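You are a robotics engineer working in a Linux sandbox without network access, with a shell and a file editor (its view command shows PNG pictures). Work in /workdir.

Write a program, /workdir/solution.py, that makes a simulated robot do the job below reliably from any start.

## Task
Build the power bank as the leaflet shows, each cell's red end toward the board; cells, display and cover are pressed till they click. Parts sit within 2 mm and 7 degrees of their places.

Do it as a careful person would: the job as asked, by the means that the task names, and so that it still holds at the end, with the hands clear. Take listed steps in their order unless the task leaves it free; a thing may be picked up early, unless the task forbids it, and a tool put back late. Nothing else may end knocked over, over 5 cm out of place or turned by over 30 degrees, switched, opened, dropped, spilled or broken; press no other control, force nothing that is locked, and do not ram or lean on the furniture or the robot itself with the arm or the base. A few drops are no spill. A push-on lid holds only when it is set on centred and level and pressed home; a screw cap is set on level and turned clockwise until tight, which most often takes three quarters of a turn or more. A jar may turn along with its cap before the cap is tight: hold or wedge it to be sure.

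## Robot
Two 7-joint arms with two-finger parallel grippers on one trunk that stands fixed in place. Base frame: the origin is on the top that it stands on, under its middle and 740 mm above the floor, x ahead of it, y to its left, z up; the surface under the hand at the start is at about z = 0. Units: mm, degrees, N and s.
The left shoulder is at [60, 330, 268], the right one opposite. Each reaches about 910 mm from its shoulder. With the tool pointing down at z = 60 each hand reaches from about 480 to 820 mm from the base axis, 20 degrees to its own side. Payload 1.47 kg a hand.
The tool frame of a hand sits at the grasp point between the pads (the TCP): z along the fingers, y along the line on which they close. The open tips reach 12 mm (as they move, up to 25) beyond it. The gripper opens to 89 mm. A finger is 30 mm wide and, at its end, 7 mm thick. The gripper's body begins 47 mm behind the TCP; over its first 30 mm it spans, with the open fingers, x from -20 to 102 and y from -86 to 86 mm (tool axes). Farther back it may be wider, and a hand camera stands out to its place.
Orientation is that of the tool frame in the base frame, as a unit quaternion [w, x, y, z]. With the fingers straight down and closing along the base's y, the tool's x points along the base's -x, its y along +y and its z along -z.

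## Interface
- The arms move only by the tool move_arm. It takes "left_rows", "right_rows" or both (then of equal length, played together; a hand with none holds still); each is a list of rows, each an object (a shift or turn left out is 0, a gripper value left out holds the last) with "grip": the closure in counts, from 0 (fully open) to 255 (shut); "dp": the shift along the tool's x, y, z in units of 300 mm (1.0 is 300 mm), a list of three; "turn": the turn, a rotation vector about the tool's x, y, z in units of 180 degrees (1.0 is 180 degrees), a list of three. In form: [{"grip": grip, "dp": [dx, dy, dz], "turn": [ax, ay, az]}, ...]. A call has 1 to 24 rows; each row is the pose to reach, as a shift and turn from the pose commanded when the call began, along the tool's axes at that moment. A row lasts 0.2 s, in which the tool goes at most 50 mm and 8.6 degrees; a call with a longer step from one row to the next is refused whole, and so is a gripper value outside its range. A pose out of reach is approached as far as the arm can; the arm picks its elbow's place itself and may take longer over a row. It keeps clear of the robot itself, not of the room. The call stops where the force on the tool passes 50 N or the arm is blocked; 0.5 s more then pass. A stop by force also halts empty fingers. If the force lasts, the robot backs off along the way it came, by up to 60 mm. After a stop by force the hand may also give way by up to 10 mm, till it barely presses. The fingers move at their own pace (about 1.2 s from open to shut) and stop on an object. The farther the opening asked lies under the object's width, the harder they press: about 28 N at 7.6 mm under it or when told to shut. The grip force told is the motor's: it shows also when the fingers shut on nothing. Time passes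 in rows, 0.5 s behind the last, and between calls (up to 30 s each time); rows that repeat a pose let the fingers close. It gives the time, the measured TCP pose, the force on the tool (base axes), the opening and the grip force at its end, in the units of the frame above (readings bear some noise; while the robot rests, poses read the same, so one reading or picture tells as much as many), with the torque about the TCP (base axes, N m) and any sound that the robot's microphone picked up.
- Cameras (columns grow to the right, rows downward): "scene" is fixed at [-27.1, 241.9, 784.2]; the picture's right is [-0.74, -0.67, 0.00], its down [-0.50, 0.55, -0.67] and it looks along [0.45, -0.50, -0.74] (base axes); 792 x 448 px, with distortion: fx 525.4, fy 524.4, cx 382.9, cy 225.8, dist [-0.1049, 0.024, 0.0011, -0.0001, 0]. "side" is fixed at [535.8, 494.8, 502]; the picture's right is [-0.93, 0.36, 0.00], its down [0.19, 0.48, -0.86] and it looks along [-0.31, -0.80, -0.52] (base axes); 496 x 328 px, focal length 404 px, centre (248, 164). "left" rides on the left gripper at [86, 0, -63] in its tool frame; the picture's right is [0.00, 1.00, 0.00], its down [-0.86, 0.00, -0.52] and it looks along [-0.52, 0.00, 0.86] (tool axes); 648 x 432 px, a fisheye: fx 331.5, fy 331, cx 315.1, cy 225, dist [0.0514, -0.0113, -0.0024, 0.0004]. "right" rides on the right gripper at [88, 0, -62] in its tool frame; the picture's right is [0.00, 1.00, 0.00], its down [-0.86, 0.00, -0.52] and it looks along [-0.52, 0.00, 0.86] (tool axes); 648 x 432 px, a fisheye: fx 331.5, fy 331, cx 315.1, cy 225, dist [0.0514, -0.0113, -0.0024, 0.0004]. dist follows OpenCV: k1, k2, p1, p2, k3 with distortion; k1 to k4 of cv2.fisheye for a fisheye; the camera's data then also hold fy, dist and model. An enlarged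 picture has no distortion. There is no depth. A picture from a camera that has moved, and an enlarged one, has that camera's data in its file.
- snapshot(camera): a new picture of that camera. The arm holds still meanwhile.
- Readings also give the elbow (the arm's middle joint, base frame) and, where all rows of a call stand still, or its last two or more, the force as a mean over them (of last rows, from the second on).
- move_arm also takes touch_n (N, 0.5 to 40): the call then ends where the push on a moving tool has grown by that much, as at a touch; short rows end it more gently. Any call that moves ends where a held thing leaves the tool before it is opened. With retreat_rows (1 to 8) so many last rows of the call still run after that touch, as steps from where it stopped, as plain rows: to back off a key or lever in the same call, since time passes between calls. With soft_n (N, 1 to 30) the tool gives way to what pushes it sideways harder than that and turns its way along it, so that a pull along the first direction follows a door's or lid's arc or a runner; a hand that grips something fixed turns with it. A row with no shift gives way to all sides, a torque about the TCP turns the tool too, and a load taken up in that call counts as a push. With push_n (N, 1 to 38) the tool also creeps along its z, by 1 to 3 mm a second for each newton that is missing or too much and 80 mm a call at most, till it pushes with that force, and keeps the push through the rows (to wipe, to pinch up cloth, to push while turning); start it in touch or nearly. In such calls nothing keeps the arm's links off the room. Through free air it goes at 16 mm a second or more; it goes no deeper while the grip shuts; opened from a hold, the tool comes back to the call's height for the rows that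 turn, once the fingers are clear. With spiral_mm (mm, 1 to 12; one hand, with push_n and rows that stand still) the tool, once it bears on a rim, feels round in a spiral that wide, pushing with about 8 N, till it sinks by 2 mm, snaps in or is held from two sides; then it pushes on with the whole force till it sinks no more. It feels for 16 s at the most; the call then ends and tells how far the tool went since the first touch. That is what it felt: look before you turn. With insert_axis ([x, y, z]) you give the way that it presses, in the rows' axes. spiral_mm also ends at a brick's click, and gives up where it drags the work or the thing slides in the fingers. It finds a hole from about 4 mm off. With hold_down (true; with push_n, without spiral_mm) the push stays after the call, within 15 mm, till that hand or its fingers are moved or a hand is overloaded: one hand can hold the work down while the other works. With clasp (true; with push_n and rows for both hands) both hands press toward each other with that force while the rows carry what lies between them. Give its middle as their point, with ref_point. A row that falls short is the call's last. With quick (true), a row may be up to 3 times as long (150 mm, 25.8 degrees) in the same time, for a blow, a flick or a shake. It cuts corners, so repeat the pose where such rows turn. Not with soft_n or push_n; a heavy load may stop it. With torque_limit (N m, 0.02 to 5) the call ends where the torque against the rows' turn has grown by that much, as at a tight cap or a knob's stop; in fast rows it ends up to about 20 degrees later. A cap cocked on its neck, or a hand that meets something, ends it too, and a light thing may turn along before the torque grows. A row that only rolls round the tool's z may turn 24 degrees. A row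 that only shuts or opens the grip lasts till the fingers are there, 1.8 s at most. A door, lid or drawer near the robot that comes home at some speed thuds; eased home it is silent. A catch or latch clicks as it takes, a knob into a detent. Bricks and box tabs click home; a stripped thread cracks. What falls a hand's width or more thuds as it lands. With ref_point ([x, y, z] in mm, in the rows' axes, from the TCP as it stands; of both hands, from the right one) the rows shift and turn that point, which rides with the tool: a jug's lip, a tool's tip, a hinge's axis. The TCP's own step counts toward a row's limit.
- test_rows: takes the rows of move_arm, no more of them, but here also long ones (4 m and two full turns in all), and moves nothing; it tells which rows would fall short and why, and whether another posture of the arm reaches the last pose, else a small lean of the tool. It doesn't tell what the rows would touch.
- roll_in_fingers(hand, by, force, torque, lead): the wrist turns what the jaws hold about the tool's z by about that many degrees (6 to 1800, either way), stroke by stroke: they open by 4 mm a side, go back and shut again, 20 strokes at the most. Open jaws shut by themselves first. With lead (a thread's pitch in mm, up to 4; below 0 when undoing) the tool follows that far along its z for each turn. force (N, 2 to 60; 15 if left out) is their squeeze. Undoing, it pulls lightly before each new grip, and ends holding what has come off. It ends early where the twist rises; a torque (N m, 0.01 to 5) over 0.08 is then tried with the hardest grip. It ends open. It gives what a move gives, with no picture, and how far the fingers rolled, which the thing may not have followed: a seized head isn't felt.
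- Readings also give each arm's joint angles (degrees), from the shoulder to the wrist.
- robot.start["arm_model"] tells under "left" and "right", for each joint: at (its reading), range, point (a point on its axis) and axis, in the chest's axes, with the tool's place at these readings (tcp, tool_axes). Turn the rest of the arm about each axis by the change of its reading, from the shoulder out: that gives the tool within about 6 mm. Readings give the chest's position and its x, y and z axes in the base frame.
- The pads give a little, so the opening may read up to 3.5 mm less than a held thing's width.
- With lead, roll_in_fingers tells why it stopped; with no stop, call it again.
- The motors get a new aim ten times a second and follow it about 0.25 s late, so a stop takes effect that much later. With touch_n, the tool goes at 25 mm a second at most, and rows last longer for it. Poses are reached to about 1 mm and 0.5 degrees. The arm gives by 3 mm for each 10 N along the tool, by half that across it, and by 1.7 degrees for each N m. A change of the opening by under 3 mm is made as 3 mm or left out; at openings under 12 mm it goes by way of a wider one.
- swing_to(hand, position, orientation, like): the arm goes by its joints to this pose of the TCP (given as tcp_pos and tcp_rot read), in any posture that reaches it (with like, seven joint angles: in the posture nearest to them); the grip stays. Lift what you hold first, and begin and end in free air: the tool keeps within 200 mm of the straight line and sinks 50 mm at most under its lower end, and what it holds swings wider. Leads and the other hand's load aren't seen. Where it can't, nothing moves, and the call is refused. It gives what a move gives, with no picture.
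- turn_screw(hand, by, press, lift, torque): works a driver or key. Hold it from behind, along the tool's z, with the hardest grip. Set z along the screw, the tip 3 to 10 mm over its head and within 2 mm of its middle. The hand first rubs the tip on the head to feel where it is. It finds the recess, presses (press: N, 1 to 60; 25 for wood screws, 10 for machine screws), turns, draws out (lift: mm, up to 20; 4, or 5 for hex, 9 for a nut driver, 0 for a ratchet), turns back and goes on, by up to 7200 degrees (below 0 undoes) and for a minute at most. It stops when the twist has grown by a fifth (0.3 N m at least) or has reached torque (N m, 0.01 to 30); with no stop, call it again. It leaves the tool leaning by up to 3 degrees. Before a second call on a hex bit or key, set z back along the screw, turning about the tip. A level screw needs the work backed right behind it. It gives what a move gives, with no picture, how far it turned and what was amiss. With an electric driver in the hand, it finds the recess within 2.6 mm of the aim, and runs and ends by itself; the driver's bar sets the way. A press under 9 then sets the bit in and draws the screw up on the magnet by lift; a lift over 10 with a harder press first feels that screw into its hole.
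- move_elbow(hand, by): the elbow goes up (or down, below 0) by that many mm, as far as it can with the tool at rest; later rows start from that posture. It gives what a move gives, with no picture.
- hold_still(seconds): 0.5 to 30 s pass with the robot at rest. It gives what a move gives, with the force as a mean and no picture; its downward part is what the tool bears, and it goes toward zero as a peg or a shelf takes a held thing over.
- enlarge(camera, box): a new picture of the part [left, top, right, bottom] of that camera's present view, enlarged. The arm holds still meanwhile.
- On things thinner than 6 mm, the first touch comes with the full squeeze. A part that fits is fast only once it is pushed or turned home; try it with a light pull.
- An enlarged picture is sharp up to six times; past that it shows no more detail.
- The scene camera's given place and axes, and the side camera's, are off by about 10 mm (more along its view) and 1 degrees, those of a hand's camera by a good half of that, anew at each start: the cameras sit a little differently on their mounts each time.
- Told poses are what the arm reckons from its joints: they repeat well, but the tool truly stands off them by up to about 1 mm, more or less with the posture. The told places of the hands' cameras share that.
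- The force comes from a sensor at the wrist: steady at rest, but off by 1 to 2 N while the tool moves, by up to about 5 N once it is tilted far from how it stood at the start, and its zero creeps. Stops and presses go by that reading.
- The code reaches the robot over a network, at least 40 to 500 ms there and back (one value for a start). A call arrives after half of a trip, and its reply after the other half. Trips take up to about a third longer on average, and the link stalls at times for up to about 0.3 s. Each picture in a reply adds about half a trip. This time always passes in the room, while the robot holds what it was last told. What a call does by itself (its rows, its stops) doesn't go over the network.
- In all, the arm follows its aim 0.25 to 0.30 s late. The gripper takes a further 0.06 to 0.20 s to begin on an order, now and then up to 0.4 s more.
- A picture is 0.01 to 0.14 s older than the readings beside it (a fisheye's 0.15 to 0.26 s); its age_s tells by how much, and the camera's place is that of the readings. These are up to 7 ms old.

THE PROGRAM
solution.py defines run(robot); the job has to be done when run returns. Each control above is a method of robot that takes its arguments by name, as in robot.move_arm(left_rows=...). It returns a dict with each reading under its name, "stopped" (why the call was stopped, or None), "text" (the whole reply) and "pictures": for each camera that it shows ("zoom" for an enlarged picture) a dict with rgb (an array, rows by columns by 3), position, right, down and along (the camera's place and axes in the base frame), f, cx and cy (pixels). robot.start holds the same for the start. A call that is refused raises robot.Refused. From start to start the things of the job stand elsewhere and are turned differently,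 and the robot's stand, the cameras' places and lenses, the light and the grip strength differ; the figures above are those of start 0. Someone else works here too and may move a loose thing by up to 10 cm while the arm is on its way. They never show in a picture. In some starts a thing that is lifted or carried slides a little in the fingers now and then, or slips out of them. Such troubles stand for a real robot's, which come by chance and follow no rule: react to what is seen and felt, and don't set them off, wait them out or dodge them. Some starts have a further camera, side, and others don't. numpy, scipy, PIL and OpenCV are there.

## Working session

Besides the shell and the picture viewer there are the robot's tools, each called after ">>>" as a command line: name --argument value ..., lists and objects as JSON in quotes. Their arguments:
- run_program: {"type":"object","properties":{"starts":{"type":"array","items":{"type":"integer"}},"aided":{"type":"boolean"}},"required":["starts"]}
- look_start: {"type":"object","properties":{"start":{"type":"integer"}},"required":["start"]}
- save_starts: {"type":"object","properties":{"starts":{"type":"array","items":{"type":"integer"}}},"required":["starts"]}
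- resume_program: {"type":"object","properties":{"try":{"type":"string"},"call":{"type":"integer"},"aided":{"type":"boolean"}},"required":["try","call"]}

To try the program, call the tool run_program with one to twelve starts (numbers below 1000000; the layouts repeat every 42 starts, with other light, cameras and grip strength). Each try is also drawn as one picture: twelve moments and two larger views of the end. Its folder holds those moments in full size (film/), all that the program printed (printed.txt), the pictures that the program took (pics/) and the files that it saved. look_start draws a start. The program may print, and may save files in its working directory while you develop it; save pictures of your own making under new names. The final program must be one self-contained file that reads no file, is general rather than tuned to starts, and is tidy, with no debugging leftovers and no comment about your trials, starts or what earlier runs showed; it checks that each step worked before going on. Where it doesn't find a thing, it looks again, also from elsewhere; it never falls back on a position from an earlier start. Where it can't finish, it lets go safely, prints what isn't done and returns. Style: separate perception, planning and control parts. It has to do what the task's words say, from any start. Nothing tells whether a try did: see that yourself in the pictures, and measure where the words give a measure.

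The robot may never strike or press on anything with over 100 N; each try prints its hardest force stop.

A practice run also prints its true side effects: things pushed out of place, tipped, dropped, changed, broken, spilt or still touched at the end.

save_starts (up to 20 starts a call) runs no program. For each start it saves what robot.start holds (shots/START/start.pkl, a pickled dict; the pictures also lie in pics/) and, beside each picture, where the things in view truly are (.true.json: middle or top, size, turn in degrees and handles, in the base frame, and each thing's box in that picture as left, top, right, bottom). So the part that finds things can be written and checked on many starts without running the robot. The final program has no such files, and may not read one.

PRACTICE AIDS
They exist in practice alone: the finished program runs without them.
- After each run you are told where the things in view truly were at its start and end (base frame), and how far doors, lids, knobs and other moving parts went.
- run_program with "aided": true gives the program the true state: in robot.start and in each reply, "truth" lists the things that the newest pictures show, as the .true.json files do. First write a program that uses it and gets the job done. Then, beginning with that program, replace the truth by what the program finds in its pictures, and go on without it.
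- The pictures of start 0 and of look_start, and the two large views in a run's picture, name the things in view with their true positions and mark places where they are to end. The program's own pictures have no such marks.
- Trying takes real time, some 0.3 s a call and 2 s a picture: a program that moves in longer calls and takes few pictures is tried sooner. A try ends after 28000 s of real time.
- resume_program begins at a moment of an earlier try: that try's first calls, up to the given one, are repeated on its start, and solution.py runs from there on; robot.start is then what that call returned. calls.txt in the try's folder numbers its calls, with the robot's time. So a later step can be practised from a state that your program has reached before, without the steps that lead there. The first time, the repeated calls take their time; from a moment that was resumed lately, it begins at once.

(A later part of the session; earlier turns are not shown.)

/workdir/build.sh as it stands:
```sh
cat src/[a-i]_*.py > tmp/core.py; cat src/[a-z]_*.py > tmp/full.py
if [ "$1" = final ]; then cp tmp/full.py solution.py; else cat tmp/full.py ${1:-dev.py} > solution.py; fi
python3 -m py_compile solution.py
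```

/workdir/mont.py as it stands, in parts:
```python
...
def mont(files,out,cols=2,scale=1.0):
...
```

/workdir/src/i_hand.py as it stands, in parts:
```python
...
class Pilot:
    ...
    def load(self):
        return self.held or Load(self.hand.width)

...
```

```bash
cd /workdir && cat src/f_arm.py src/g_plan.py
```

```text
# ======================================================================== planning

class Arm:
    """Kinematics of one arm. Joint angles come in batches, one posture a row."""

    def __init__(self, start, side):
        model = start['arm_model'][side]
        chest = pose(start['chest position'], np.array(start['chest axes']).T)
        points, axes = apply(chest, model['point']), unit(model['axis']) @ chest[:3, :3].T
        tool = chest @ pose(model['tcp'], Rotation.from_matrix(np.array(model['tool_axes']).T).as_matrix())
        self.limits = np.array(model['range'], float)
        self._set_chain(points, axes, tool)
        links = self.links(-np.array([model['at']], float))[0]
        self._set_chain(np.array([apply(link, p) for link, p in zip(links, points)]),
                        np.array([link[:3, :3] @ a for link, a in zip(links, axes)]), links[6] @ tool)
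        self.shoulder = self.points[0]
        self.signs = np.sign(self.axes[:, 1] + self.axes[:, 2])

    def _set_chain(self, points, axes, tool):
        self.points, self.axes, self.tool = points, axes, tool
        self._twists = np.zeros((7, 4, 4))
        for twist, p, (x, y, z) in zip(self._twists, points, axes):
            twist[:3, :3] = (0, -z, y), (z, 0, -x), (-y, x, 0)
            twist[:3, 3] = -twist[:3, :3] @ p
        self._squares = self._twists @ self._twists

    def links(self, angles):
        """How each link has moved from where it is when all joints read zero."""
        a = np.radians(angles)[..., None, None]
        result = np.eye(4) + np.sin(a) * self._twists + (1 - np.cos(a)) * self._squares
        for joint in range(1, 7):
            result[:, joint] = result[:, joint - 1] @ result[:, joint]
        return result

    def tools(self, angles):
        return self.links(angles)[:, 6] @ self.tool

    def step(self, angles, targets, damping=1e-4):
        """One least joint step toward the tool poses, as the arm takes it; and the gaps before it."""
        links = self.links(angles)
        tools = links[:, 6] @ self.tool
        axes = np.einsum('njab,jb->nja', links[..., :3, :3], self.axes)
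        points = np.einsum('njab,jb->nja', links[..., :3, :3], self.points) + links[..., :3, 3]
        slopes = np.concatenate([np.cross(axes, tools[:, None, :3, 3] - points) / 300, axes], axis=2)
        turns = Rotation.from_matrix(targets[:, :3, :3] @ tools[:, :3, :3].transpose(0, 2, 1)).as_rotvec()
        gaps = np.c_[(targets[:, :3, 3] - tools[:, :3, 3]) / 300, turns]
        normal = slopes.transpose(0, 2, 1) @ slopes + damping * np.eye(6)
        change = np.degrees(slopes @ np.linalg.solve(normal, gaps[..., None]))[..., 0]
        change *= 30 / np.maximum(np.abs(change).max(axis=1, keepdims=True), 30)
        return angles + change, 300 * np.linalg.norm(gaps, axis=1)

    def solve(self, seeds, targets, rounds=25):
        """Postures near the seeds that reach the tool poses, and which of them do."""
        angles = np.array(seeds, float)
        targets = np.broadcast_to(targets, (len(angles), 4, 4))
        for _ in range(rounds):
            angles, gaps = self.step(angles, targets, 2e-3)
            angles[:, ::2] = wrap(angles[:, ::2])
        return angles, gaps < 0.5

    def room_to_limits(self, angles):
        return np.minimum(angles - self.limits[:, 0], self.limits[:, 1] - angles).min(axis=-1)

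    def follow(self, angles, paths):
        """The postures along paths of tool poses (path, step, 4, 4), and which paths the arm can keep to."""
        postures, kept = np.empty((*paths.shape[:2], 7)), np.ones(len(paths), bool)
        angles = np.broadcast_to(angles, (len(paths), 7))
        for index in range(paths.shape[1]):
            after, gaps = self.step(self.step(angles, paths[:, index])[0], paths[:, index])
            kept &= (gaps < 3) & (np.abs(after - angles).max(axis=1) < 22)
            postures[:, index] = angles = after
        return postures, kept


def spheres_along(a, b, radius, count):
    return np.c_[np.linspace(a, b, count), np.full(count, radius)]


# Spheres round the links, by link, from the shoulder with all joints at zero.
LINK_SPHERES = {0: spheres_along((0, 0, -250), (0, 0, 0), 50, 7),
                1: np.r_[spheres_along((0, 65, 0), (0, 65, 130), 52, 4), [(0, 0, 170, 50)]],
                2: spheres_along((10, 0, 220), (52, 0, 293), 52, 2),
                3: np.r_[spheres_along((52, -70, 293), (0, -65, 370), 52, 2), [(-25, -20, 430, 52)]],
                4: [(-25, 0, 500, 46), (-25, -35, 570, 44), (-25, -35, 635, 42)],
                5: [(-25, 0, 635, 42), (-63, 0, 645, 46), (-101, 0, 635, 46), (-101, 0, 690, 42)]}
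DOWN = np.diag([-1.0, 1.0, -1.0])
OPEN = 89.0


def tip_reach(width):
    """How far the finger tips reach beyond the TCP; they swing on an arc."""
    return np.sqrt(55 ** 2 - (width / 2 - 9) ** 2) - 30.05


def hand_spheres(width):
    """Points on the fingers and spheres round the rest of the hand, in the tool frame."""
    half, tip = width / 2, tip_reach(width)
    one_side = [(x, half + y, tip + z, 0) for x in np.linspace(-15, 15, 5) for y, z in ((0, 0), (7, 0))]
    one_side += [(x, half + 13, tip + z, 0) for x in (-15, 0, 15) for z in (-11, -30)]
    one_side += [(0, half + 17, tip - 48, 17), (0, 39 + 0.37 * width, -36 - 0.33 * width, 18),
                 (0, 24, -72, 33), (0, 10, -115, 39)]
    middle = [(0, 0, -172, 55), (-40, 0, -94, 26), (-40, 0, -112, 26), (94, 0, -81, 22), (65, 0, -115, 12)]
    return np.r_[one_side, np.multiply(one_side, (1, -1, 1, 1)), middle]


def course_of(tool):
    """A tool pose as position, heading and lean (about the base's x and y), which blend well."""
    axis = np.cross((0, 0, -1), tool[:3, 2])
    lean = unit(axis) * np.degrees(np.arctan2(np.linalg.norm(axis), -tool[2, 2]))
    return np.r_[tool[:3, 3], yaw_of(rotvec(-lean) @ tool[:3, :3] @ DOWN), lean[:2]]


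def poses_of(courses):
    courses = np.atleast_2d(courses)
    result = np.tile(np.eye(4), (len(courses), 1, 1))
    result[:, :3, :3] = rotvec(courses[:, [4, 5, 3]] * (1, 1, 0)) @ rotvec(courses[:, [3]] * (0, 0, 1)) @ DOWN
    result[:, :3, 3] = courses[:, :3]
    return result


def path_through(courses, stride=30.0, turn=7.0):
    """Tool poses, one a row, from the first course through the others."""
    steps = [courses[0]]
    for a, b in zip(courses[:-1], courses[1:]):
        count = max(np.linalg.norm((b - a)[:3]) / stride, np.linalg.norm((b - a)[3:]) / turn)
        steps.extend(np.linspace(a, b, int(np.ceil(count - 1e-3)) + 1)[1:])
    return poses_of(np.array(steps))


def courses_through(*tools):
    """The courses of tool poses, each reached from the last by the shorter turn."""
    courses = np.array([course_of(tool) for tool in tools])
    courses[:, 3] = np.unwrap(courses[:, 3], period=360)
    return courses


def straight_path(start, goal, stride=30.0):
    return path_through(courses_through(start, goal), stride)


@dataclass
class Load:
    """What moves with the tool: the fingers' opening and perhaps a part, placed in the tool frame."""
    width: float
    shape: Shape = None
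    place: np.ndarray = None

    def spheres(self):
        points = np.zeros((0, 3)) if self.shape is None else apply(self.place, self.shape.outline())
        return np.r_[hand_spheres(self.width), np.c_[points, np.zeros(len(points))]]


class Room:
    """The bench with its walls, the robot's own stand, the resting arm and the leaflet."""
    SIDE_WALL = -500.0
    LOW, HIGH = np.array([20.0, SIDE_WALL]), np.array([680.0, 240.0])

    def __init__(self, own_base, other_base):
        self.own_base, self.other_base = own_base[:2], other_base[:2]
        self.leaflet = None

    def gap(self, points):
        """Distance of points from all that stands fast, but for the table top and the arm in use."""
        x, y, z = np.moveaxis(points, -1, 0)
        gaps = [y - self.SIDE_WALL - 3,
                np.maximum(np.hypot(x, y) - 62, z - 80),
                box_distance(points, np.eye(4), (-92, -36, 72), (92, 36, 122)),
                segment_distance(points, (0, 0, 110), (-170, 0, 820)) - 28,
                np.linalg.norm(points[..., :2] - self.other_base, axis=-1) - 125,
                np.maximum(self.other_base[1] - 45 - y, 320 - z)]
        if self.leaflet is None:
            return np.min([*gaps, np.maximum(415 - x, 415 - x + (z - 10) * 0.73) * 0.8, 575 - x], axis=0)
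        back_wall = self.leaflet.pose[0, 3] + Leaflet.high[1] - 45 * (z > 240)
        return np.min([*gaps, self.leaflet.gap(points) - 4, back_wall - x], axis=0)

    def base_gap(self, points):
        return np.maximum(np.linalg.norm(points[..., :2] - self.own_base, axis=-1) - 68, points[..., 2] - 18)


@dataclass
class Move:
    """One move of a plan: through free air, or straight."""
    goal: np.ndarray
    load: Load
    things: tuple = ()
    free: bool = False


@dataclass
class Beginning:
    """The posture from which a plan begins, and whether the arm has to swing into it first."""
    angles: np.ndarray
    tool: np.ndarray
    swing: bool = False


class Planner:
    """Finds ways on which the arm, the hand and what it holds stay clear of everything."""
    HUB = np.array([335.0, -50.0, 100.0])
    VIAS = ((330, -150), (360, -280), (270, -120), (420, -400))
    SWIVELS = (15, -20, 50, -55, 85)
    JOINT_MARGIN = 4.0

    def __init__(self, arm, room):
        self.arm, self.room = arm, room
        self.owners = np.array([link for link, group in LINK_SPHERES.items() for _ in group])
        spheres = np.concatenate(list(LINK_SPHERES.values()))
        self.centres, self.radii = spheres[:, :3] + arm.shoulder, spheres[:, 3]
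        # At the hub the arm can change its posture while the hand stays nearly in place.
        hub = poses_of(np.r_[self.HUB, 180 + self.bearing(self.HUB), 0, 0])
        self.hub = hub[0]
        self.hub_postures = [arm.solve(self.seeds(hub, swivel), hub)[0][0] for swivel in self.SWIVELS]

    def bearing(self, points):
        away = np.asarray(points)[..., :2] - self.arm.shoulder[:2]
        return np.degrees(np.arctan2(away[..., 1], away[..., 0]))

    # ---- clearances; each is a margin that must not fall below zero

    def hand_margins(self, tools, load, things):
        """Margins of the hand's spheres at tool poses (..., 4, 4), and their places."""
        spheres = load.spheres()
        points = spheres[:, :3] @ np.swapaxes(tools[..., :3, :3], -1, -2) + tools[..., None, :3, 3]
        gaps = np.minimum(self.room.gap(points), self.room.base_gap(points))
        hand = np.arange(len(spheres)) < len(hand_spheres(load.width))
        low = hand & (points[..., 2] - spheres[:, 3] < 60)
        if low.any():
            near = points[low]
            gaps[low] = np.min([gaps[low], near[:, 2] - 1.2, *(thing.gap(near) - 0.8 for thing in things)], axis=0)
        return gaps - spheres[:, 3] + 8 * ~hand, points

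    def margins(self, postures, load, things):
        """Margins of the hand, the links and the joints in postures (n, 7)."""
        links = self.arm.links(postures)
        hand, points = self.hand_margins(links[:, 6] @ self.arm.tool, load, things)
        moved = links[:, self.owners]
        centres = np.einsum('nsab,sb->nsa', moved[..., :3, :3], self.centres) + moved[..., :3, 3]
        inner, outer = self.owners <= 1, self.owners >= 5
        walls = (self.room.gap(centres) - self.radii - np.where(self.owners <= 3, 22, 8))[:, self.owners > 0]
        ends = np.concatenate([points, centres[:, outer]], axis=1)
        sizes = np.r_[load.spheres()[:, 3], self.radii[outer]]
        own = np.min([np.linalg.norm(ends - centre[:, None], axis=-1) - radius for centre, radius
                      in zip(centres[:, inner].swapaxes(0, 1), self.radii[inner])], axis=0) - sizes - 12
        joints = np.minimum(postures - self.arm.limits[:, 0], self.arm.limits[:, 1] - postures)
        return np.concatenate([hand, walls, own, joints - self.JOINT_MARGIN], axis=1)

    def first_clear(self, angles, paths, load, things=(), slack=0.0):
        """The first of the paths that is clear and the posture at its end, or None.

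        A margin that is short already at the start must not grow shorter."""
        length = max(map(len, paths))
        postures, kept = self.arm.follow(angles, np.array([p[np.minimum(np.arange(length), len(p) - 1)]
                                                           for p in paths]))
        kept &= self.arm.room_to_limits(postures).min(axis=1) > 0
        for path, along in zip(itertools.compress(paths, kept), postures[kept]):
            margins = self.margins(along[:len(path)], load, things)
            if np.all(margins >= np.minimum(margins[0], 0) - 0.5 - slack):
                return path, along[-1]
        return None

    # ---- ways through free air

    def lifted(self, tool, load, height):
        spheres = load.spheres()
        lowest = np.min(apply(tool, spheres[:, :3])[:, 2] - spheres[:, 3])
        return course_of(raised(tool, max(0.0, height - lowest)))

    def way(self, angles, start, goal, load, things, slack=0.0):
        """A clear path to the goal: up, across (straight or by the middle of the bench), down."""
        height = max([32.0, *(thing.top + 9 for thing in things)])
        begin, end = course_of(start), course_of(goal)
        a, b = self.lifted(start, load, height), self.lifted(goal, load, height)
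        short = wrap(b[3] - a[3])
        direct, detours = [], [[] for _ in self.VIAS]
        for turn in (short, short - np.copysign(360, short)):
            b[3] = end[3] = a[3] + turn
            direct.append([begin, a, b.copy(), end.copy()])
            for paths, via in zip(detours, self.VIAS):
                for turned, leaned in itertools.product(((0.5, 0.5), (0, 1), (1, 1), (0, 0)), (0, 1)):
                    middle = [np.r_[via, max(a[2], b[2]), a[3] + share * turn, leaned * near[4:]]
                              for share, near in zip(turned, (a, b))]
                    paths.append([begin, a, *middle, b.copy(), end.copy()])
        for group in (direct, *detours):
            paths = [self.kept_high(path_through(courses), load, height, start, goal) for courses in group]
            found = self.first_clear(angles, paths, load, things, slack)
            if found:
                return found
        return None

    @staticmethod
    def kept_high(path, load, height, start, goal):
        """The path raised wherever a turn of the hand would dip its load, but for over its two ends."""
        spheres = load.spheres()
        lowest = np.min(path[:, 2, :3] @ spheres[:, :3].T + path[:, 2, 3:] - spheres[:, 3], axis=1)
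        away = np.min([np.abs(path - end)[:, :2].max(axis=(1, 2)) for end in (start, goal)], axis=0) > 1e-3
        path[:, 2, 3] += away * np.maximum(height - lowest, 0)
        return path

    def path_for(self, angles, start, move, slack=0.0):
        if move.free:
            return self.way(angles, start, move.goal, move.load, move.things, slack)
        return self.first_clear(angles, [straight_path(start, move.goal, 12.0)], move.load, move.things, slack)

    def rehearse(self, angles, start, moves):
        """The posture after these moves, made one after the other; None if the arm can't make them."""
        for move in moves:
            found = self.path_for(angles, start, move)
            if found is None:
                return None
            angles, start = found[1], move.goal
        return angles

    # ---- postures

    def seeds(self, tools, swivel):
        """Rough postures for tool poses, with the elbow swung round by so much."""
        bearing = self.bearing(tools[:, :3, 3])
        heading = np.degrees(np.arctan2(-tools[:, 1, 0], -tools[:, 0, 0]))
        angles = np.tile([0.0, 0, swivel, 130, 0, 50, 0], (len(tools), 1))
        angles[:, 0], angles[:, 6] = bearing - swivel, wrap(180 + bearing - heading)
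        return angles * self.arm.signs

    def reachable(self, tools, load):
        """For each tool pose and swivel: whether a clear posture reaches it."""
        result = np.zeros((len(tools), len(self.SWIVELS)), bool)
        for index, swivel in enumerate(self.SWIVELS):
            angles, reached = self.arm.solve(self.seeds(tools, swivel), tools)
            result[:, index] = reached & (self.margins(angles, load, ()).min(axis=1) >= 0)
        return result

    def beginnings(self, here, swivels):
        """Where a plan may begin: as the arm stands, or at the hub in one of the given swivels."""
        return [here, *(Beginning(angles, self.hub, True) for angles in itertools.compress(self.hub_postures, swivels))]

    def first_possible(self, here, choices):
        """The beginning and the index of the first list of moves that can be made, else None."""
        swivels = [self.reachable(moves[-1].goal[None], moves[-1].load)[0] for moves in choices]
        for stay in (True, False):
            for index, moves in enumerate(choices):
                for begin in self.beginnings(here, swivels[index]) if swivels[index].any() else ():
                    if begin.swing != stay and self.rehearse(begin.angles, begin.tool, moves) is not None:
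                        return begin, index
        return None
```

```bash
cd /workdir && cat src/h_grips.py src/i_hand.py; echo ------; cat dev.py
```

```text
@dataclass
class Grip:
    """A tool pose that takes a part, and where the part then is in the tool frame."""
    hold: Hold
    tool: np.ndarray
    place: np.ndarray
    opening: float
    cost: float

    @property
    def hover(self):
        return nudged(self.tool, (0, 0, -55, 0, 0, 0))


def all_grips(thing):
    """Every grip of a thing, the plainest first."""
    grips = []
    for hold in thing.shape.holds:
        back, across = pose((0, 0, -tip_reach(hold.width))), rot('z', hold.turn)
        askew = [(thing.pose @ pose(rotation=rot('x', roll) @ rot('z', skew)),
                  abs(roll) * (1 if roll in thing.shape.rolls else 5) + 2 * abs(skew), abs(skew) / 12)
                 for roll in hold.rolls for skew in hold.skews]
        for pitch, flip in itertools.product(np.arange(-hold.pitch, hold.pitch + 1, 10), (0, 180)):
            lean = rot('y', pitch)
            rotation = across @ lean @ rot('z', flip) @ DOWN
            # A leaning finger holds with its lower corner, which therefore comes near the middle.
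            corner = 15 * np.sign(pitch) * (max(0.0, 1 - abs(pitch) / 40) * np.eye(3)[0] - lean[:, 0])
            sink = min(0.07 * abs(pitch), 2.4) * (thing.shape.low[2] < 0)
            for (rank, level), offset in itertools.product(enumerate(hold.levels), hold.offsets):
                tool = pose(across @ (corner + (offset, 0, level - sink)), rotation) @ back
                cost = hold.cost + 0.4 * abs(offset - hold.offsets[0]) + 0.6 * abs(pitch) + 5 * rank
                place = inverse(tool)
                grips += [Grip(hold, part @ tool, place, hold.width + 2 * (play + wider), cost + more + tight)
                          for part, more, wider in askew for play, tight in ((5.5, 0), (2.7, 7))]
    return sorted(grips, key=lambda grip: grip.cost)


def clear_grips(planner, thing, others, limit=np.inf):
    """The grips for which the hand has room, the plainest first, each with the swivels that reach it."""
    grips = [grip for grip in all_grips(thing) if grip.cost <= limit]
    for first in range(0, len(grips), 120):
        batch, found = grips[first:first + 120], []
        for opening in {grip.opening for grip in batch}:
            group, load = [grip for grip in batch if grip.opening == opening], Load(opening)
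            margins = planner.hand_margins(np.array([grip.tool for grip in group]), load, others)[0]
            group = list(itertools.compress(group, margins.min(axis=1) >= 0))
            if group:
                found += zip(group, planner.reachable(np.array([grip.tool for grip in group]), load))
        yield from sorted((entry for entry in found if entry[1].any()), key=lambda entry: entry[0].cost)


def release_width(width):
    return width + 4.5


def seat_releases(planner, load, seat, things):
    """Tool poses from which the held part can be let go onto its seat, the gentlest first."""
    shape, found = load.shape, []
    falls = np.arange(0, shape.drop + 0.1, 0.5)
    for roll in shape.rolls:
        tools = np.array([seat @ pose((0, 0, shape.proud + fall), rot('x', roll)) @ inverse(load.place)
                          for fall in falls])
        clear = planner.hand_margins(tools, Load(release_width(load.width)), things)[0].min(axis=1) >= 0
        if clear.any():
            found.append((falls[clear][0] + 0.5 * abs(roll), tools[clear][0]))
    return [tool for _, tool in sorted(found, key=lambda entry: entry[0])]


def free_places(planner, shape, things, yaws, ground):
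    """Poses at which a part could lie well in reach and well apart from the rest; on even ground first."""
    spots = np.mgrid[200:430:20, -330:-30:20].reshape(2, -1).T
    radii = np.linalg.norm(spots - planner.arm.shoulder[:2], axis=1)
    footprint = patch('', (shape.low[0] - 4, shape.high[0] + 4), (shape.low[1] - 12, shape.high[1] + 12), 0, (13, 5))[1]
    found = []
    for (x, y), yaw in itertools.product(spots[(radii > 260) & (radii < 430)], yaws):
        place = flat_pose(x, y, 1.5 - shape.low[2], yaw)
        points = apply(place, footprint)
        if planner.room.gap(points).min() > 70 and all(thing.gap(points).min() > 12 for thing in things):
            found.append((ground.roughness(points), place))
    return [place for _, place in sorted(found, key=lambda entry: entry[0])]


def pick_moves(thing, grip, others):
    empty, held = Load(grip.opening), Load(grip.hold.width, thing.shape, grip.place)
    return [Move(grip.hover, empty, (thing, *others), free=True), Move(grip.tool, empty, others),
            Move(grip.hover, held, others)]


def place_moves(load, release, others):
    return [Move(raised(release, 40), load, others, free=True), Move(release, load, others)]


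@dataclass
class Transfer:
    begin: Beginning
    grip: Grip
    release: np.ndarray


def plan_transfer(planner, here, thing, others, releases, limit=np.inf):
    """A way to take a thing and bring it to one of releases(load), by a grip that costs at most 'limit'."""
    tried = []
    for grip, swivels in clear_grips(planner, thing, others, limit):
        if sum(angle_between(grip.tool, tool) < 1 for tool in tried) >= 2:
            continue
        load = Load(grip.hold.width, thing.shape, grip.place)
        goals = releases(load)[:12]
        if len(goals):
            goals = list(itertools.compress(goals, planner.reachable(np.array(goals), load).any(axis=1)))[:3]
        if not goals:
            continue
        for begin in planner.beginnings(here, swivels):
            angles = planner.rehearse(begin.angles, begin.tool, pick_moves(thing, grip, others))
            for goal in goals if angles is not None else ():
                if planner.rehearse(angles, grip.hover, place_moves(load, goal, others)) is not None:
                    return Transfer(begin, grip, goal)
        tried.append(grip.tool)
        if len(tried) > 30:
            break
    return None


def press_poses(point, heading):
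    """Tool poses that put the shut finger tips on a point given as a pose, the least turned first."""
    return [point @ pose(rotation=rot('z', heading - yaw_of(point) + turn) @ DOWN) @ pose((0, 0, -tip_reach(0)))
            for turn in (0, 30, -30, 60, -60, 90, -90, 135, -135, 180)]


def look_pose(mount, point, distance_mm, heading, pitch=0.0, roll=0.0):
    """The tool pose from which the camera (at 'mount' in the tool frame) has a point in its middle."""
    rotation = rot('z', heading) @ DOWN @ rot('y', pitch) @ rot('x', roll)
    return pose(point - rotation @ apply(mount, (0, 0, distance_mm)), rotation)


def vantage(planner, bearing, radius, height, pitch):
    """A tool pose high over the bench, with the camera on the side away from the arm's base."""
    x, y, _ = planner.arm.shoulder + rot('z', bearing) @ (radius, 0, 0)
    return pose((x, y, height), rot('z', bearing + 180) @ DOWN @ rot('y', pitch))


# ======================================================================== control

class Trouble(Exception):
    """Something didn't go as planned; the step begins again with a fresh look."""


class Hand:
    """One hand with its camera: its last readings, its moves and its pictures."""

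    def __init__(self, robot, side):
        self.robot, self.side = robot, side
        self.camera, self.clicks = Camera(), 0
        self._read(robot.start)
        self.lens = View(robot.snapshot(camera=side)['pictures'][side], self.camera)
        self.mount = inverse(self.pose) @ self.lens.told

    def _read(self, reply):
        w, x, y, z = reply[self.side + '_tcp_rot']
        self.pose = pose(reply[self.side + '_tcp_pos'], Rotation.from_quat((x, y, z, w)).as_matrix())
        self.angles = np.array(reply[self.side + '_joint angles'], float)
        self.force = np.array(reply[self.side + '_wrist_force'], float)
        self.width, self.stopped = reply[self.side + '_width'], reply['stopped']
        self.clicks += any(word in str(reply.get('heard')) for word in ('snap', 'click'))

    def _call(self, control, **arguments):
        try:
            self._read(control(**arguments))
        except self.robot.Refused as refusal:
            raise Trouble(f'the robot refused a move: {refusal}') from None

    def _rows(self, rows, **options):
        self._call(self.robot.move_arm, **{self.side + '_rows': rows}, **options)

    def run(self, path, **options):
        """Go along tool poses that begin at the present one; tells whether nothing stopped the hand."""
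        for first in range(1, len(path), 24):
            goals = path[first:first + 24]
            steps = [difference(self.pose, goal) for goal in goals]
            self._rows([{'dp': (step[:3] / 300).tolist(), 'turn': (step[3:] / 180).tolist()} for step in steps],
                       **options)
            if self.stopped or distance(self.pose, goals[-1]) > 8 or angle_between(self.pose, goals[-1]) > 4:
                return False
        return True

    def straight(self, goal, stride=20.0, **options):
        return self.run(straight_path(self.pose, goal, stride), **options)

    def set_width(self, width):
        self._rows([{'grip': int(np.clip(round(255 * (1 - width / OPEN)), 0, 255))}])

    def swing(self, tool, angles):
        x, y, z, w = Rotation.from_matrix(tool[:3, :3]).as_quat().tolist()
        self._call(self.robot.swing_to, hand=self.side, position=tool[:3, 3].tolist(),
                   orientation=[w, x, y, z], like=angles.tolist())

    def _view(self, picture):
        view, half, tip = View(picture, self.camera), self.width / 2, tip_reach(self.width)
        for sign in (-1, 1):
            for inner, outer, low, high in ((-1, 13, -40, tip + 1), (-1, 36, -60, tip - 30)):
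                ys = sorted((sign * (half + inner), sign * (half + outer)))
                view.blockers.append((self.pose, (-16.5, ys[0], low), (16.5, ys[1], high)))
        view.blockers.append((self.pose, (-21, -60, -120), (21, 60, -44)))
        return view

    def snapshot(self):
        return self._view(self.robot.snapshot(camera=self.side)['pictures'][self.side])

    def zoom(self, points, margin=6.0):
        """An enlarged picture round some points, which has 'margin' mm to spare; None if they're out of view."""
        eye = nudged(self.pose @ self.mount, self.camera.error)
        pixels = self.lens.project(points, eye)
        spare = margin * self.lens.focal[0] / np.linalg.norm(np.mean(points, axis=0) - eye[:3, 3])
        low, high = np.maximum(pixels.min(axis=0) - spare, 0), np.minimum(pixels.max(axis=0) + spare, self.lens.size)
        if np.any(high - low < 8):
            return None
        size = np.minimum(max(108, *(high - low)), self.lens.size)
        corner = np.clip((low + high - size) / 2, 0, self.lens.size - size)
        box = np.r_[corner, corner + size].tolist()
        return self._view(self.robot.enlarge(camera=self.side, box=box)['pictures']['zoom'])


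def park(hand, arm):
    """Raise the hand that isn't needed and swing it out to its own side."""
    begin = course_of(hand.pose)
    away = begin[:2] - arm.shoulder[:2]
    bearing, goal = np.degrees(np.arctan2(away[1], away[0])), 25.0
    courses = [begin, np.r_[begin[:2] - 40 * unit(away), max(begin[2], 380), begin[3:]]]
    for share in (0.33, 0.67, 1):
        turn = share * (goal - bearing)
        radius = (1 - share) * (np.linalg.norm(away) - 40) + share * 330
        place = arm.shoulder + rot('z', bearing + turn) @ (radius, 0, 0)
        courses.append(np.r_[place[:2], 400, begin[3] + turn, 0, 0])
    return hand.run(path_through(courses))


class Pilot:
    """Moves the working hand along planned ways and knows what it holds."""

    def __init__(self, hand, planner):
        self.hand, self.planner = hand, planner
        self.held = None

    @property
    def load(self):
        return self.held or Load(self.hand.width)

    @property
    def here(self):
        return Beginning(self.hand.angles, self.hand.pose)

    def make(self, move):
        hand = self.hand
        found = (self.planner.path_for(hand.angles, hand.pose, move)
                 or self.planner.path_for(hand.angles, hand.pose, move, slack=5))
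        if found is None:
            raise Trouble('there is no clear way')
        if not hand.run(found[0]):
            raise Trouble(hand.stopped or 'the arm fell short')

    def begin(self, begin, things):
        if begin.swing:
            self.make(Move(begin.tool, self.load, things, free=True))
            self.hand.swing(begin.tool, begin.angles)

    def go_to_any(self, goals, things):
        """Go through free air to the first of these tool poses that can be reached; tells whether one could."""
        choices = [[Move(goal, self.load, things, free=True)] for goal in goals]
        found = self.planner.first_possible(self.here, choices)
        if found:
            self.begin(found[0], things)
            self.make(choices[found[1]][0])
        return found is not None

    def feel_to(self, goal, force, stride=2.0):
        """Go straight toward a pose until something is touched; tells how many mm are left."""
        self.hand.straight(goal, stride, touch_n=force)
        return distance(self.hand.pose, goal) if self.hand.stopped else 0.0

    def back_off(self, length=45.0):
        """Draw the hand back: along the fingers if it is empty, straight up if it holds something."""
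        hand = self.hand
        goal = raised(hand.pose, length) if self.held else nudged(hand.pose, (0, 0, -length, 0, 0, 0))
        hand.straight(goal, 12.0)

    def holds(self, width):
        return -3.5 < self.hand.width - width < 2.0

    def take(self, thing, grip):
        """From the hover pose: go down round the thing, shut the fingers on it and lift it."""
        hand, near = self.hand, nudged(grip.tool, (0, 0, -20, 0, 0, 0))
        if not hand.run(path_through(courses_through(hand.pose, grip.hover, near), 15.0)):
            raise Trouble(hand.stopped or 'the arm fell short')
        if self.feel_to(grip.tool, 4.0, 2.5) > 2.5:
            raise Trouble(f'the fingers met something on the way to the {thing.shape.name}')
        hand.set_width(grip.hold.width - 9)
        if not self.holds(grip.hold.width):
            shut = hand.width
            hand.set_width(grip.opening)
            raise Trouble(f'the fingers shut at {shut:.0f} mm, not on the {thing.shape.name}')
        self.held = Load(grip.hold.width, thing.shape, grip.place)
        hand.straight(grip.hover, 10.0)
        self.check_hold()

    def check_hold(self):
        if self.held and not self.holds(self.held.width):
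            name, self.held = self.held.shape.name, None
            raise Trouble(f'the {name} slipped out of the fingers')

    def let_go(self):
        """Open the fingers a little and draw them back; gives the pose at which the part was left."""
        place = self.hand.pose @ self.held.place
        self.hand.set_width(release_width(self.held.width))
        self.held = None
        self.back_off()
        return place
------


import pickle
def vantage(arm, bearing, radius, z, lean):
    p = arm.shoulder + rot('z', bearing) @ (radius, 0, 0)
    return pose((p[0], p[1], z), rot('z', bearing + 180) @ DOWN @ rot('y', lean))
def run(robot):
    L, A = Hand(robot, 'left'), Hand(robot, 'right'); la, arm = Arm(robot.start, 'left'), Arm(robot.start, 'right')
    print('park', park(L, la), L.angles.round())
    P = Planner(arm, Room(arm.shoulder, la.shoulder)); out = []
    for v in [(45, 340, 300, 0), (50, 380, 320, 35), (25, 340, 320, 45), (0, 340, 320, 40), (0, 340, 300, 0)]:
        for slack in (0, 8, 20, 40):
            f = P.way(A.angles, A.pose, vantage(arm, *v), Load(A.width), (), slack)
            if f: break
        if not f: print('no way', v); continue
        ok = A.run(f[0]); print(v, slack, len(f[0]), ok, A.angles.round(), (A.angles - f[1]).round(), A.stopped)
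        out.append((robot.snapshot(camera='right')['pictures']['right'], A.pose, A.width))
        if v[0] == 25:
            out.append((robot.enlarge(camera='right', box=[108, 130, 540, 432])['pictures']['zoom'], A.pose, A.width))
    pickle.dump(out, open('survey.pkl', 'wb'))
```

View /workdir/start0/pics/000_scene.png

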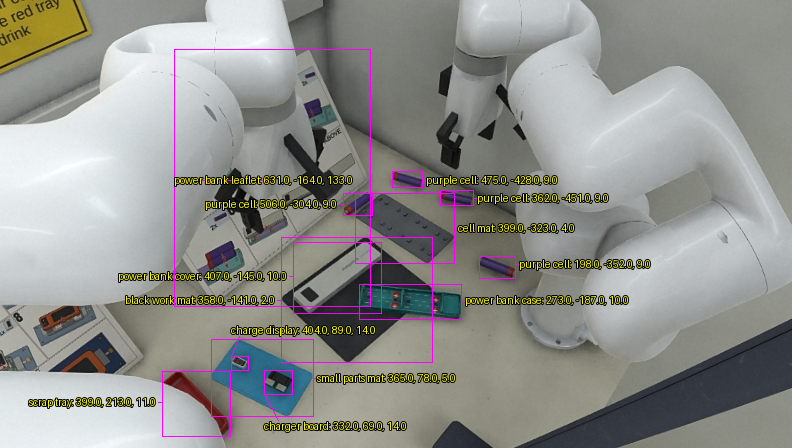

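```bash
cd /workdir && cat tmp/findtest.py tmp/plantest.py truth.py mont.py; ls runs | tail -20; ls runs/018_start0; cat runs/018_start0/calls.txt | head -30; cat shots/0/pics/000_scene.true.json 2>/dev/null | head -c 2500; ls shots/0 shots/0/pics
```

```text
import sys; sys.path.insert(0,'.'); sys.path.insert(0,'tmp')
from plantest import *
import pickle,glob
np.set_printoptions(precision=1,suppress=True,linewidth=200)
class FH(Hand):
    def __init__(s): s.camera=Camera()
def views(s,run='018'):
    h=FH(); V=[]
    for p,tp_,w in pickle.load(open(f'runs/{run}_start{s}/survey.pkl','rb')):
        h.pose,h.width=tp_,w; V.append(h._view(p))
    h.camera.white=bench_colour(V[0]); return V
if __name__=='__main__':
  for s in map(int,sys.argv[1:]):
    d,P,T=setup(s); V=[v for v in views(s) if v.model]
    print('== start',s,[bench_colour(v).round() for v in V])
    V=[Plan(v) for v in V]
    for sh in (Leaflet(),Case(),Cover(),Board(),Display(),Cell()):
        o=[]; t0=time.time()
        for v in V:
            al=(lambda p:np.ones(len(p),bool)) if sh.name=='leaflet' else (lambda p:p[:,0]<P.room.leaflet.pose[0,3]+96)and(lambda p:(P.room.gap(p)>-8)&(P.room.base_gap(p)>-5))
            C=v.propose(sh,al,6 if sh.name=='cell' else 4); r=[]
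            for p,sc in C:
                t=min(T[sh.name],key=lambda t:distance(t.pose,p)); dd=np.linalg.norm((t.pose-p)[:2,3]); a=wrap(yaw_of(p)-yaw_of(t.pose))
                r.append('%.2f(%.0f,%.0f)'%(sc,dd,a) if dd<25 and abs(a)<25 else 'x%.2f'%sc)
            o.append(' '.join(r))
        print('%-8s %.1fs'%(sh.name,time.time()-t0),' | '.join(o),flush=True)
import sys,time; sys.path.insert(0,'.'); sys.path.insert(0,'tmp')
from core import *
from truth import things as tth, start
def tp(t):
    c=np.array(t['centre']); 
    if 'cell' not in t['name']: c[2]=t['foot_top_z'][0]
    else: c[2]=max(c[2],9.2)
    return pose(c,rot('z',t['yaw']))
SH={'purple cell':Cell(),'power bank case':Case(),'power bank cover':Cover(),'charger board':Board(),'charge display':Display(),'power bank leaflet':Leaflet()}
def setup(s):
    d=start(s); arm=Arm(d,'right'); room=Room(arm.shoulder,Arm(d,'left').shoulder); T={}
    for t in tth(s):
        if t['name'] in SH:
            p=tp(t)
            if t['name'] in('power bank case','power bank cover'): p[2,3]=t['centre'][2]-6.8
            T.setdefault(SH[t['name']].name,[]).append(Thing(SH[t['name']],p))
    room.leaflet=T['leaflet'][0]
    return d,Planner(arm,room),T
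if __name__=='__main__':
  for s in map(int,sys.argv[1:]):
    d,P,T=setup(s); case=T['case'][0]
    seats=[(T['board'][0],Case.BOARD_SEAT),(T['display'][0],Case.BOARD_SEAT@Board.DISPLAY_SEAT)]+[(c,Case.cell_seat(i//2,i%2)) for i,c in enumerate(T['cell'])]+[(T['cover'][0],Case.COVER_SEAT)]
    allt=[case]+[t for t,_ in seats]; out=[]; t0=time.time()
    for th,seat in seats:
        others=tuple(t for t in allt if t is not th); G=clear_grips(P,th,others); res=None; n=0
        for hi,q in enumerate(P.hub_postures()):
            cur=P.arm.tools(q[None])[0]; n=0
            for g in G:
                R=releases(P,Load(g.hold.width,th.shape,g.place),case.pose@seat,others)
                if not R or not P.reachable(R[0][0][None],Load(g.hold.width))[0]: continue
                n+=1
                if P.rehearse(q,cur,transfer_moves(th,g,R[0][0],others)): res=(hi,g.cost,R[0][1],n); break
                if n>15: break
            if res: break
        out.append('%s:%s'%(th.shape.name[:3],('h%d c%.0f f%.1f n%d'%res) if res else 'NONE(%d,%d)%s'%(len(G),n,np.round(th.pose[:2,3]))))
        th.pose=case.pose@seat
    print(s,'%.0fs'%(time.time()-t0),' | '.join(out),flush=True)
import json,glob,pickle
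def things(s):
    th={}
    for f in glob.glob(f'shots/{s}/pics/*.true.json'):
        for t in json.load(open(f))['things']:
            th[(t['name'],tuple(t['centre']))]=t
    return list(th.values())
def start(s): return pickle.load(open(f'shots/{s}/start.pkl','rb'))
import sys,cv2,numpy as np
def mont(files,out,cols=2,scale=1.0):
    ims=[cv2.imread(f) if isinstance(f,str) else f for f in files]
    ims=[cv2.resize(i,None,fx=scale,fy=scale,interpolation=cv2.INTER_AREA if scale<1 else cv2.INTER_CUBIC) for i in ims]
    h=max(i.shape[0] for i in ims); w=max(i.shape[1] for i in ims)
    rows=(len(ims)+cols-1)//cols
    M=np.zeros((rows*h,cols*w,3),np.uint8)
    for k,i in enumerate(ims):
        r,c=divmod(k,cols); M[r*h:r*h+i.shape[0],c*w:c*w+i.shape[1]]=i
    cv2.imwrite(out,M)
if __name__=='__main__':
    mont(sys.argv[4:],sys.argv[1],int(sys.argv[2]),float(sys.argv[3]))
004_start1
005_start1
006_start23
007_start13
008_start23
009_start23
010_start23
011_start23
012_start23
013_start23
014_start23
015_start23
016_start23
017_start23
018_start0
018_start16
018_start17
018_start26
018_start5
018_start9
calls.txt
film
film.png
pics
printed.txt
solution.py
survey.pkl
1 0.1 s snapshot
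2 0.3 s snapshot
3 5.6 s move_arm
4 11.0 s move_arm
5 13.4 s move_arm
6 13.6 s snapshot
7 19.3 s move_arm
8 20.1 s move_arm
9 20.2 s snapshot
10 22.2 s move_arm
11 22.3 s snapshot
12 22.5 s enlarge
13 24.3 s move_arm
14 24.4 s snapshot
15 26.4 s move_arm
16 26.5 s snapshot
{"time_s": 0.0, "things": [{"name": "power bank case", "centre": [273.0, -187.0, 10.0], "size": [178.0, 47.0, 13.0], "yaw": 33.0, "tilt": 0, "foot_top_z": [3.0, 16.0], "box": [359, 284, 461, 319]}, {"name": "charger board", "centre": [332.0, 69.0, 14.0], "size": [25.0, 36.0, 7.0], "yaw": -74.0, "tilt": 0, "foot_top_z": [10.0, 17.0], "box": [264, 370, 292, 394]}, {"name": "purple cell", "centre": [475.0, -428.0, 9.0], "size": [65.0, 18.0, 18.0], "yaw": -163.0, "tilt": 0, "foot_top_z": [0.0, 18.0], "box": [392, 171, 422, 187]}, {"name": "purple cell", "centre": [198.0, -352.0, 9.0], "size": [65.0, 18.0, 18.0], "yaw": 13.0, "tilt": 0, "foot_top_z": [0.0, 18.0], "box": [479, 256, 515, 278]}, {"name": "purple cell", "centre": [362.0, -451.0, 9.0], "size": [65.0, 18.0, 18.0], "yaw": -157.0, "tilt": 155, "foot_top_z": [-3.0, 21.0], "box": [440, 190, 473, 205]}, {"name": "purple cell", "centre": [506.0, -304.0, 9.0], "size": [65.0, 18.0, 18.0], "yaw": -94.0, "tilt": 0, "foot_top_z": [0.0, 18.0], "box": [343, 193, 372, 215]}, {"name": "charge display", "centre": [404.0, 89.0, 14.0], "size": [12.0, 24.0, 8.0], "yaw": -74.0, "tilt": 0, "foot_top_z": [10.0, 18.0], "box": [231, 356, 248, 370]}, {"name": "power bank cover", "centre": [407.0, -145.0, 10.0], "size": [178.0, 47.0, 13.0], "yaw": -95.0, "tilt": 0, "foot_top_z": [3.0, 16.0], "box": [293, 242, 381, 313]}, {"name": "cell mat", "centre": [399.0, -323.0, 4.0], "size": [90.0, 190.0, 8.0], "yaw": -90.0, "tilt": 0, "foot_top_z": [0.0, 8.0], "box": [355, 193, 454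, 263]}, {"name": "black work mat", "centre": [358.0, -141.0, 2.0], "size": [210.0, 180.0, 3.0], "yaw": -95.0, "tilt": 0, "foot_top_z": [0.0, 3.0], "box": [281, 237, 432, 362]}, {"name": "small parts mat", "centre": [365.0, 78.0, 5.0], "size": [80.0, 150.0, 10.0], "yaw": -74.0, "tilt": 0, "foot_top_z": [0.0, 10.0], "box": [211, 339, 313, 416]}, {"name": "power bank leaflet", "centre": [631.0, -164.0, 133.0], "size": [420.0, 193.0, 265.0], "yaw": -89.0, "tilt": 0, "foot_top_z": [0.0, 265.0], "box": [174, 49, 370, 306]}, {"name": "scrap tray", "centre": [399.0, 213.0, 11.0], "size": [100.0, 130.0, 22.0], "yaw": -90.0, "tilt": 0, "foot_top_z": [0.0, 22.0], "box": [162, 371, 230, 436]}]}shots/0:
pics
start.pkl

shots/0/pics:
000_left.json
000_left.png
000_left.true.json
000_right.json
000_right.png
000_right.true.json
000_scene.json
000_scene.png
000_scene.true.json
000_side.json
000_side.png
000_side.true.json
```

```bash
cd /workdir && sh build.sh && python3 -c "
import pickle,cv2
from mont import mont
ims=[cv2.cvtColor(p['rgb'],cv2.COLOR_RGB2BGR) for p,_,_ in pickle.load(open('runs/018_start0/survey.pkl','rb'))]
print([i.shape for i in ims]); mont(ims,'tmp/m.png',2,1.0)"; cat tmp/bview.py; cat runs/018_start0/printed.txt | head -40
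```

```text
[(432, 648, 3), (432, 648, 3), (432, 648, 3), (648, 648, 3), (432, 648, 3), (432, 648, 3)]
import sys; sys.path.insert(0,'.'); sys.path.insert(0,'tmp')
from core import *
import pickle
from mont import mont
np.set_printoptions(precision=2,suppress=True,linewidth=200)
def draw(v,sh,pl,crop=True,size=420,gamma=0.6):
    im=(255*(v.rgb[...,::-1]/255.)**gamma).astype(np.uint8).copy()
    u=v.project(apply(pl,sh.outline())); c=(u.min(0)+u.max(0))/2; h=(u.max(0)-u.min(0)).max()/2*1.15 if crop else 324
    if not crop: c=v.size/2; h=v.size.max()/2
    k=size/(2*h); M=np.array([[k,0,size/2-k*c[0]],[0,k,size/2-k*c[1]]]); im=cv2.warpAffine(im,M,(size,size),flags=cv2.INTER_CUBIC)
    e,px,n=visible_edges(v,sh,pl)
    for p in px: cv2.circle(im,tuple(np.round((p*k+M[:,2])*16).astype(int).tolist()),12,(0,255,255),-1,cv2.LINE_AA,4)
    return im
def old():
    S=pickle.load(open('runs/006_start23/data.pkl','rb'))[1][1:]; cam=Camera(); cam.error=np.array([0.96,2.54,3.45,-0.14,0.03,0.18])
    return [View(s[4],cam) for s in S]
if __name__=='__main__':
    V=old(); ims=[]
    for i in range(24,29):
        f=locate(V[i],Board(),flat_pose(288,98,10,-104.7),3,5,(5,5,4,2,3,10)); print(i,f.quality,f.count,f.pose[:3,3],turn_of(rot('z',104.7)@f.pose[:3,:3])); ims.append(draw(V[i],Board(),f.pose))
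    err,case,T,log=pickle.load(open('runs/009_start23/state.pkl','rb')); cam=V[0].camera
    print(len(log),[(np.round(l[1][:3,3]),l[2]) for l in log[-8:]])
    for p,tp,w in log[-4:]:
        ims.append(cv2.resize((255*(p['rgb'][...,::-1]/255.)**.6).astype(np.uint8),(420,420)))
    mont(ims,'tmp/a.png',3,1)
park True [   9.  -30.  -24.  114.  -12.   94. -118.]
(45, 340, 300, 0) 0 34 True [ 10. -31.  28. 130.  14.  78. -14.] [ 0.  0. -0. -0. -0.  0.  1.] None
(50, 380, 320, 35) 0 26 True [ 18. -51.  26. 152.  37.  45. -27.] [-0. -0.  0.  0.  0. -0. -0.] None
(25, 340, 320, 45) 0 7 True [  6. -66.  18. 166.  34.  37. -24.] [ 0. -0. -0.  0.  0. -0. -0.] None
(0, 340, 320, 40) 0 6 True [-16. -62.  14. 162.  24.  41. -18.] [-0.  0. -0. -0.  0.  0. -0.] None
(0, 340, 300, 0) 0 7 True [-25. -29.  20. 131.  10.  77.  -9.] [ 1.  0. -0.  0. -1. -0.  1.] None
```

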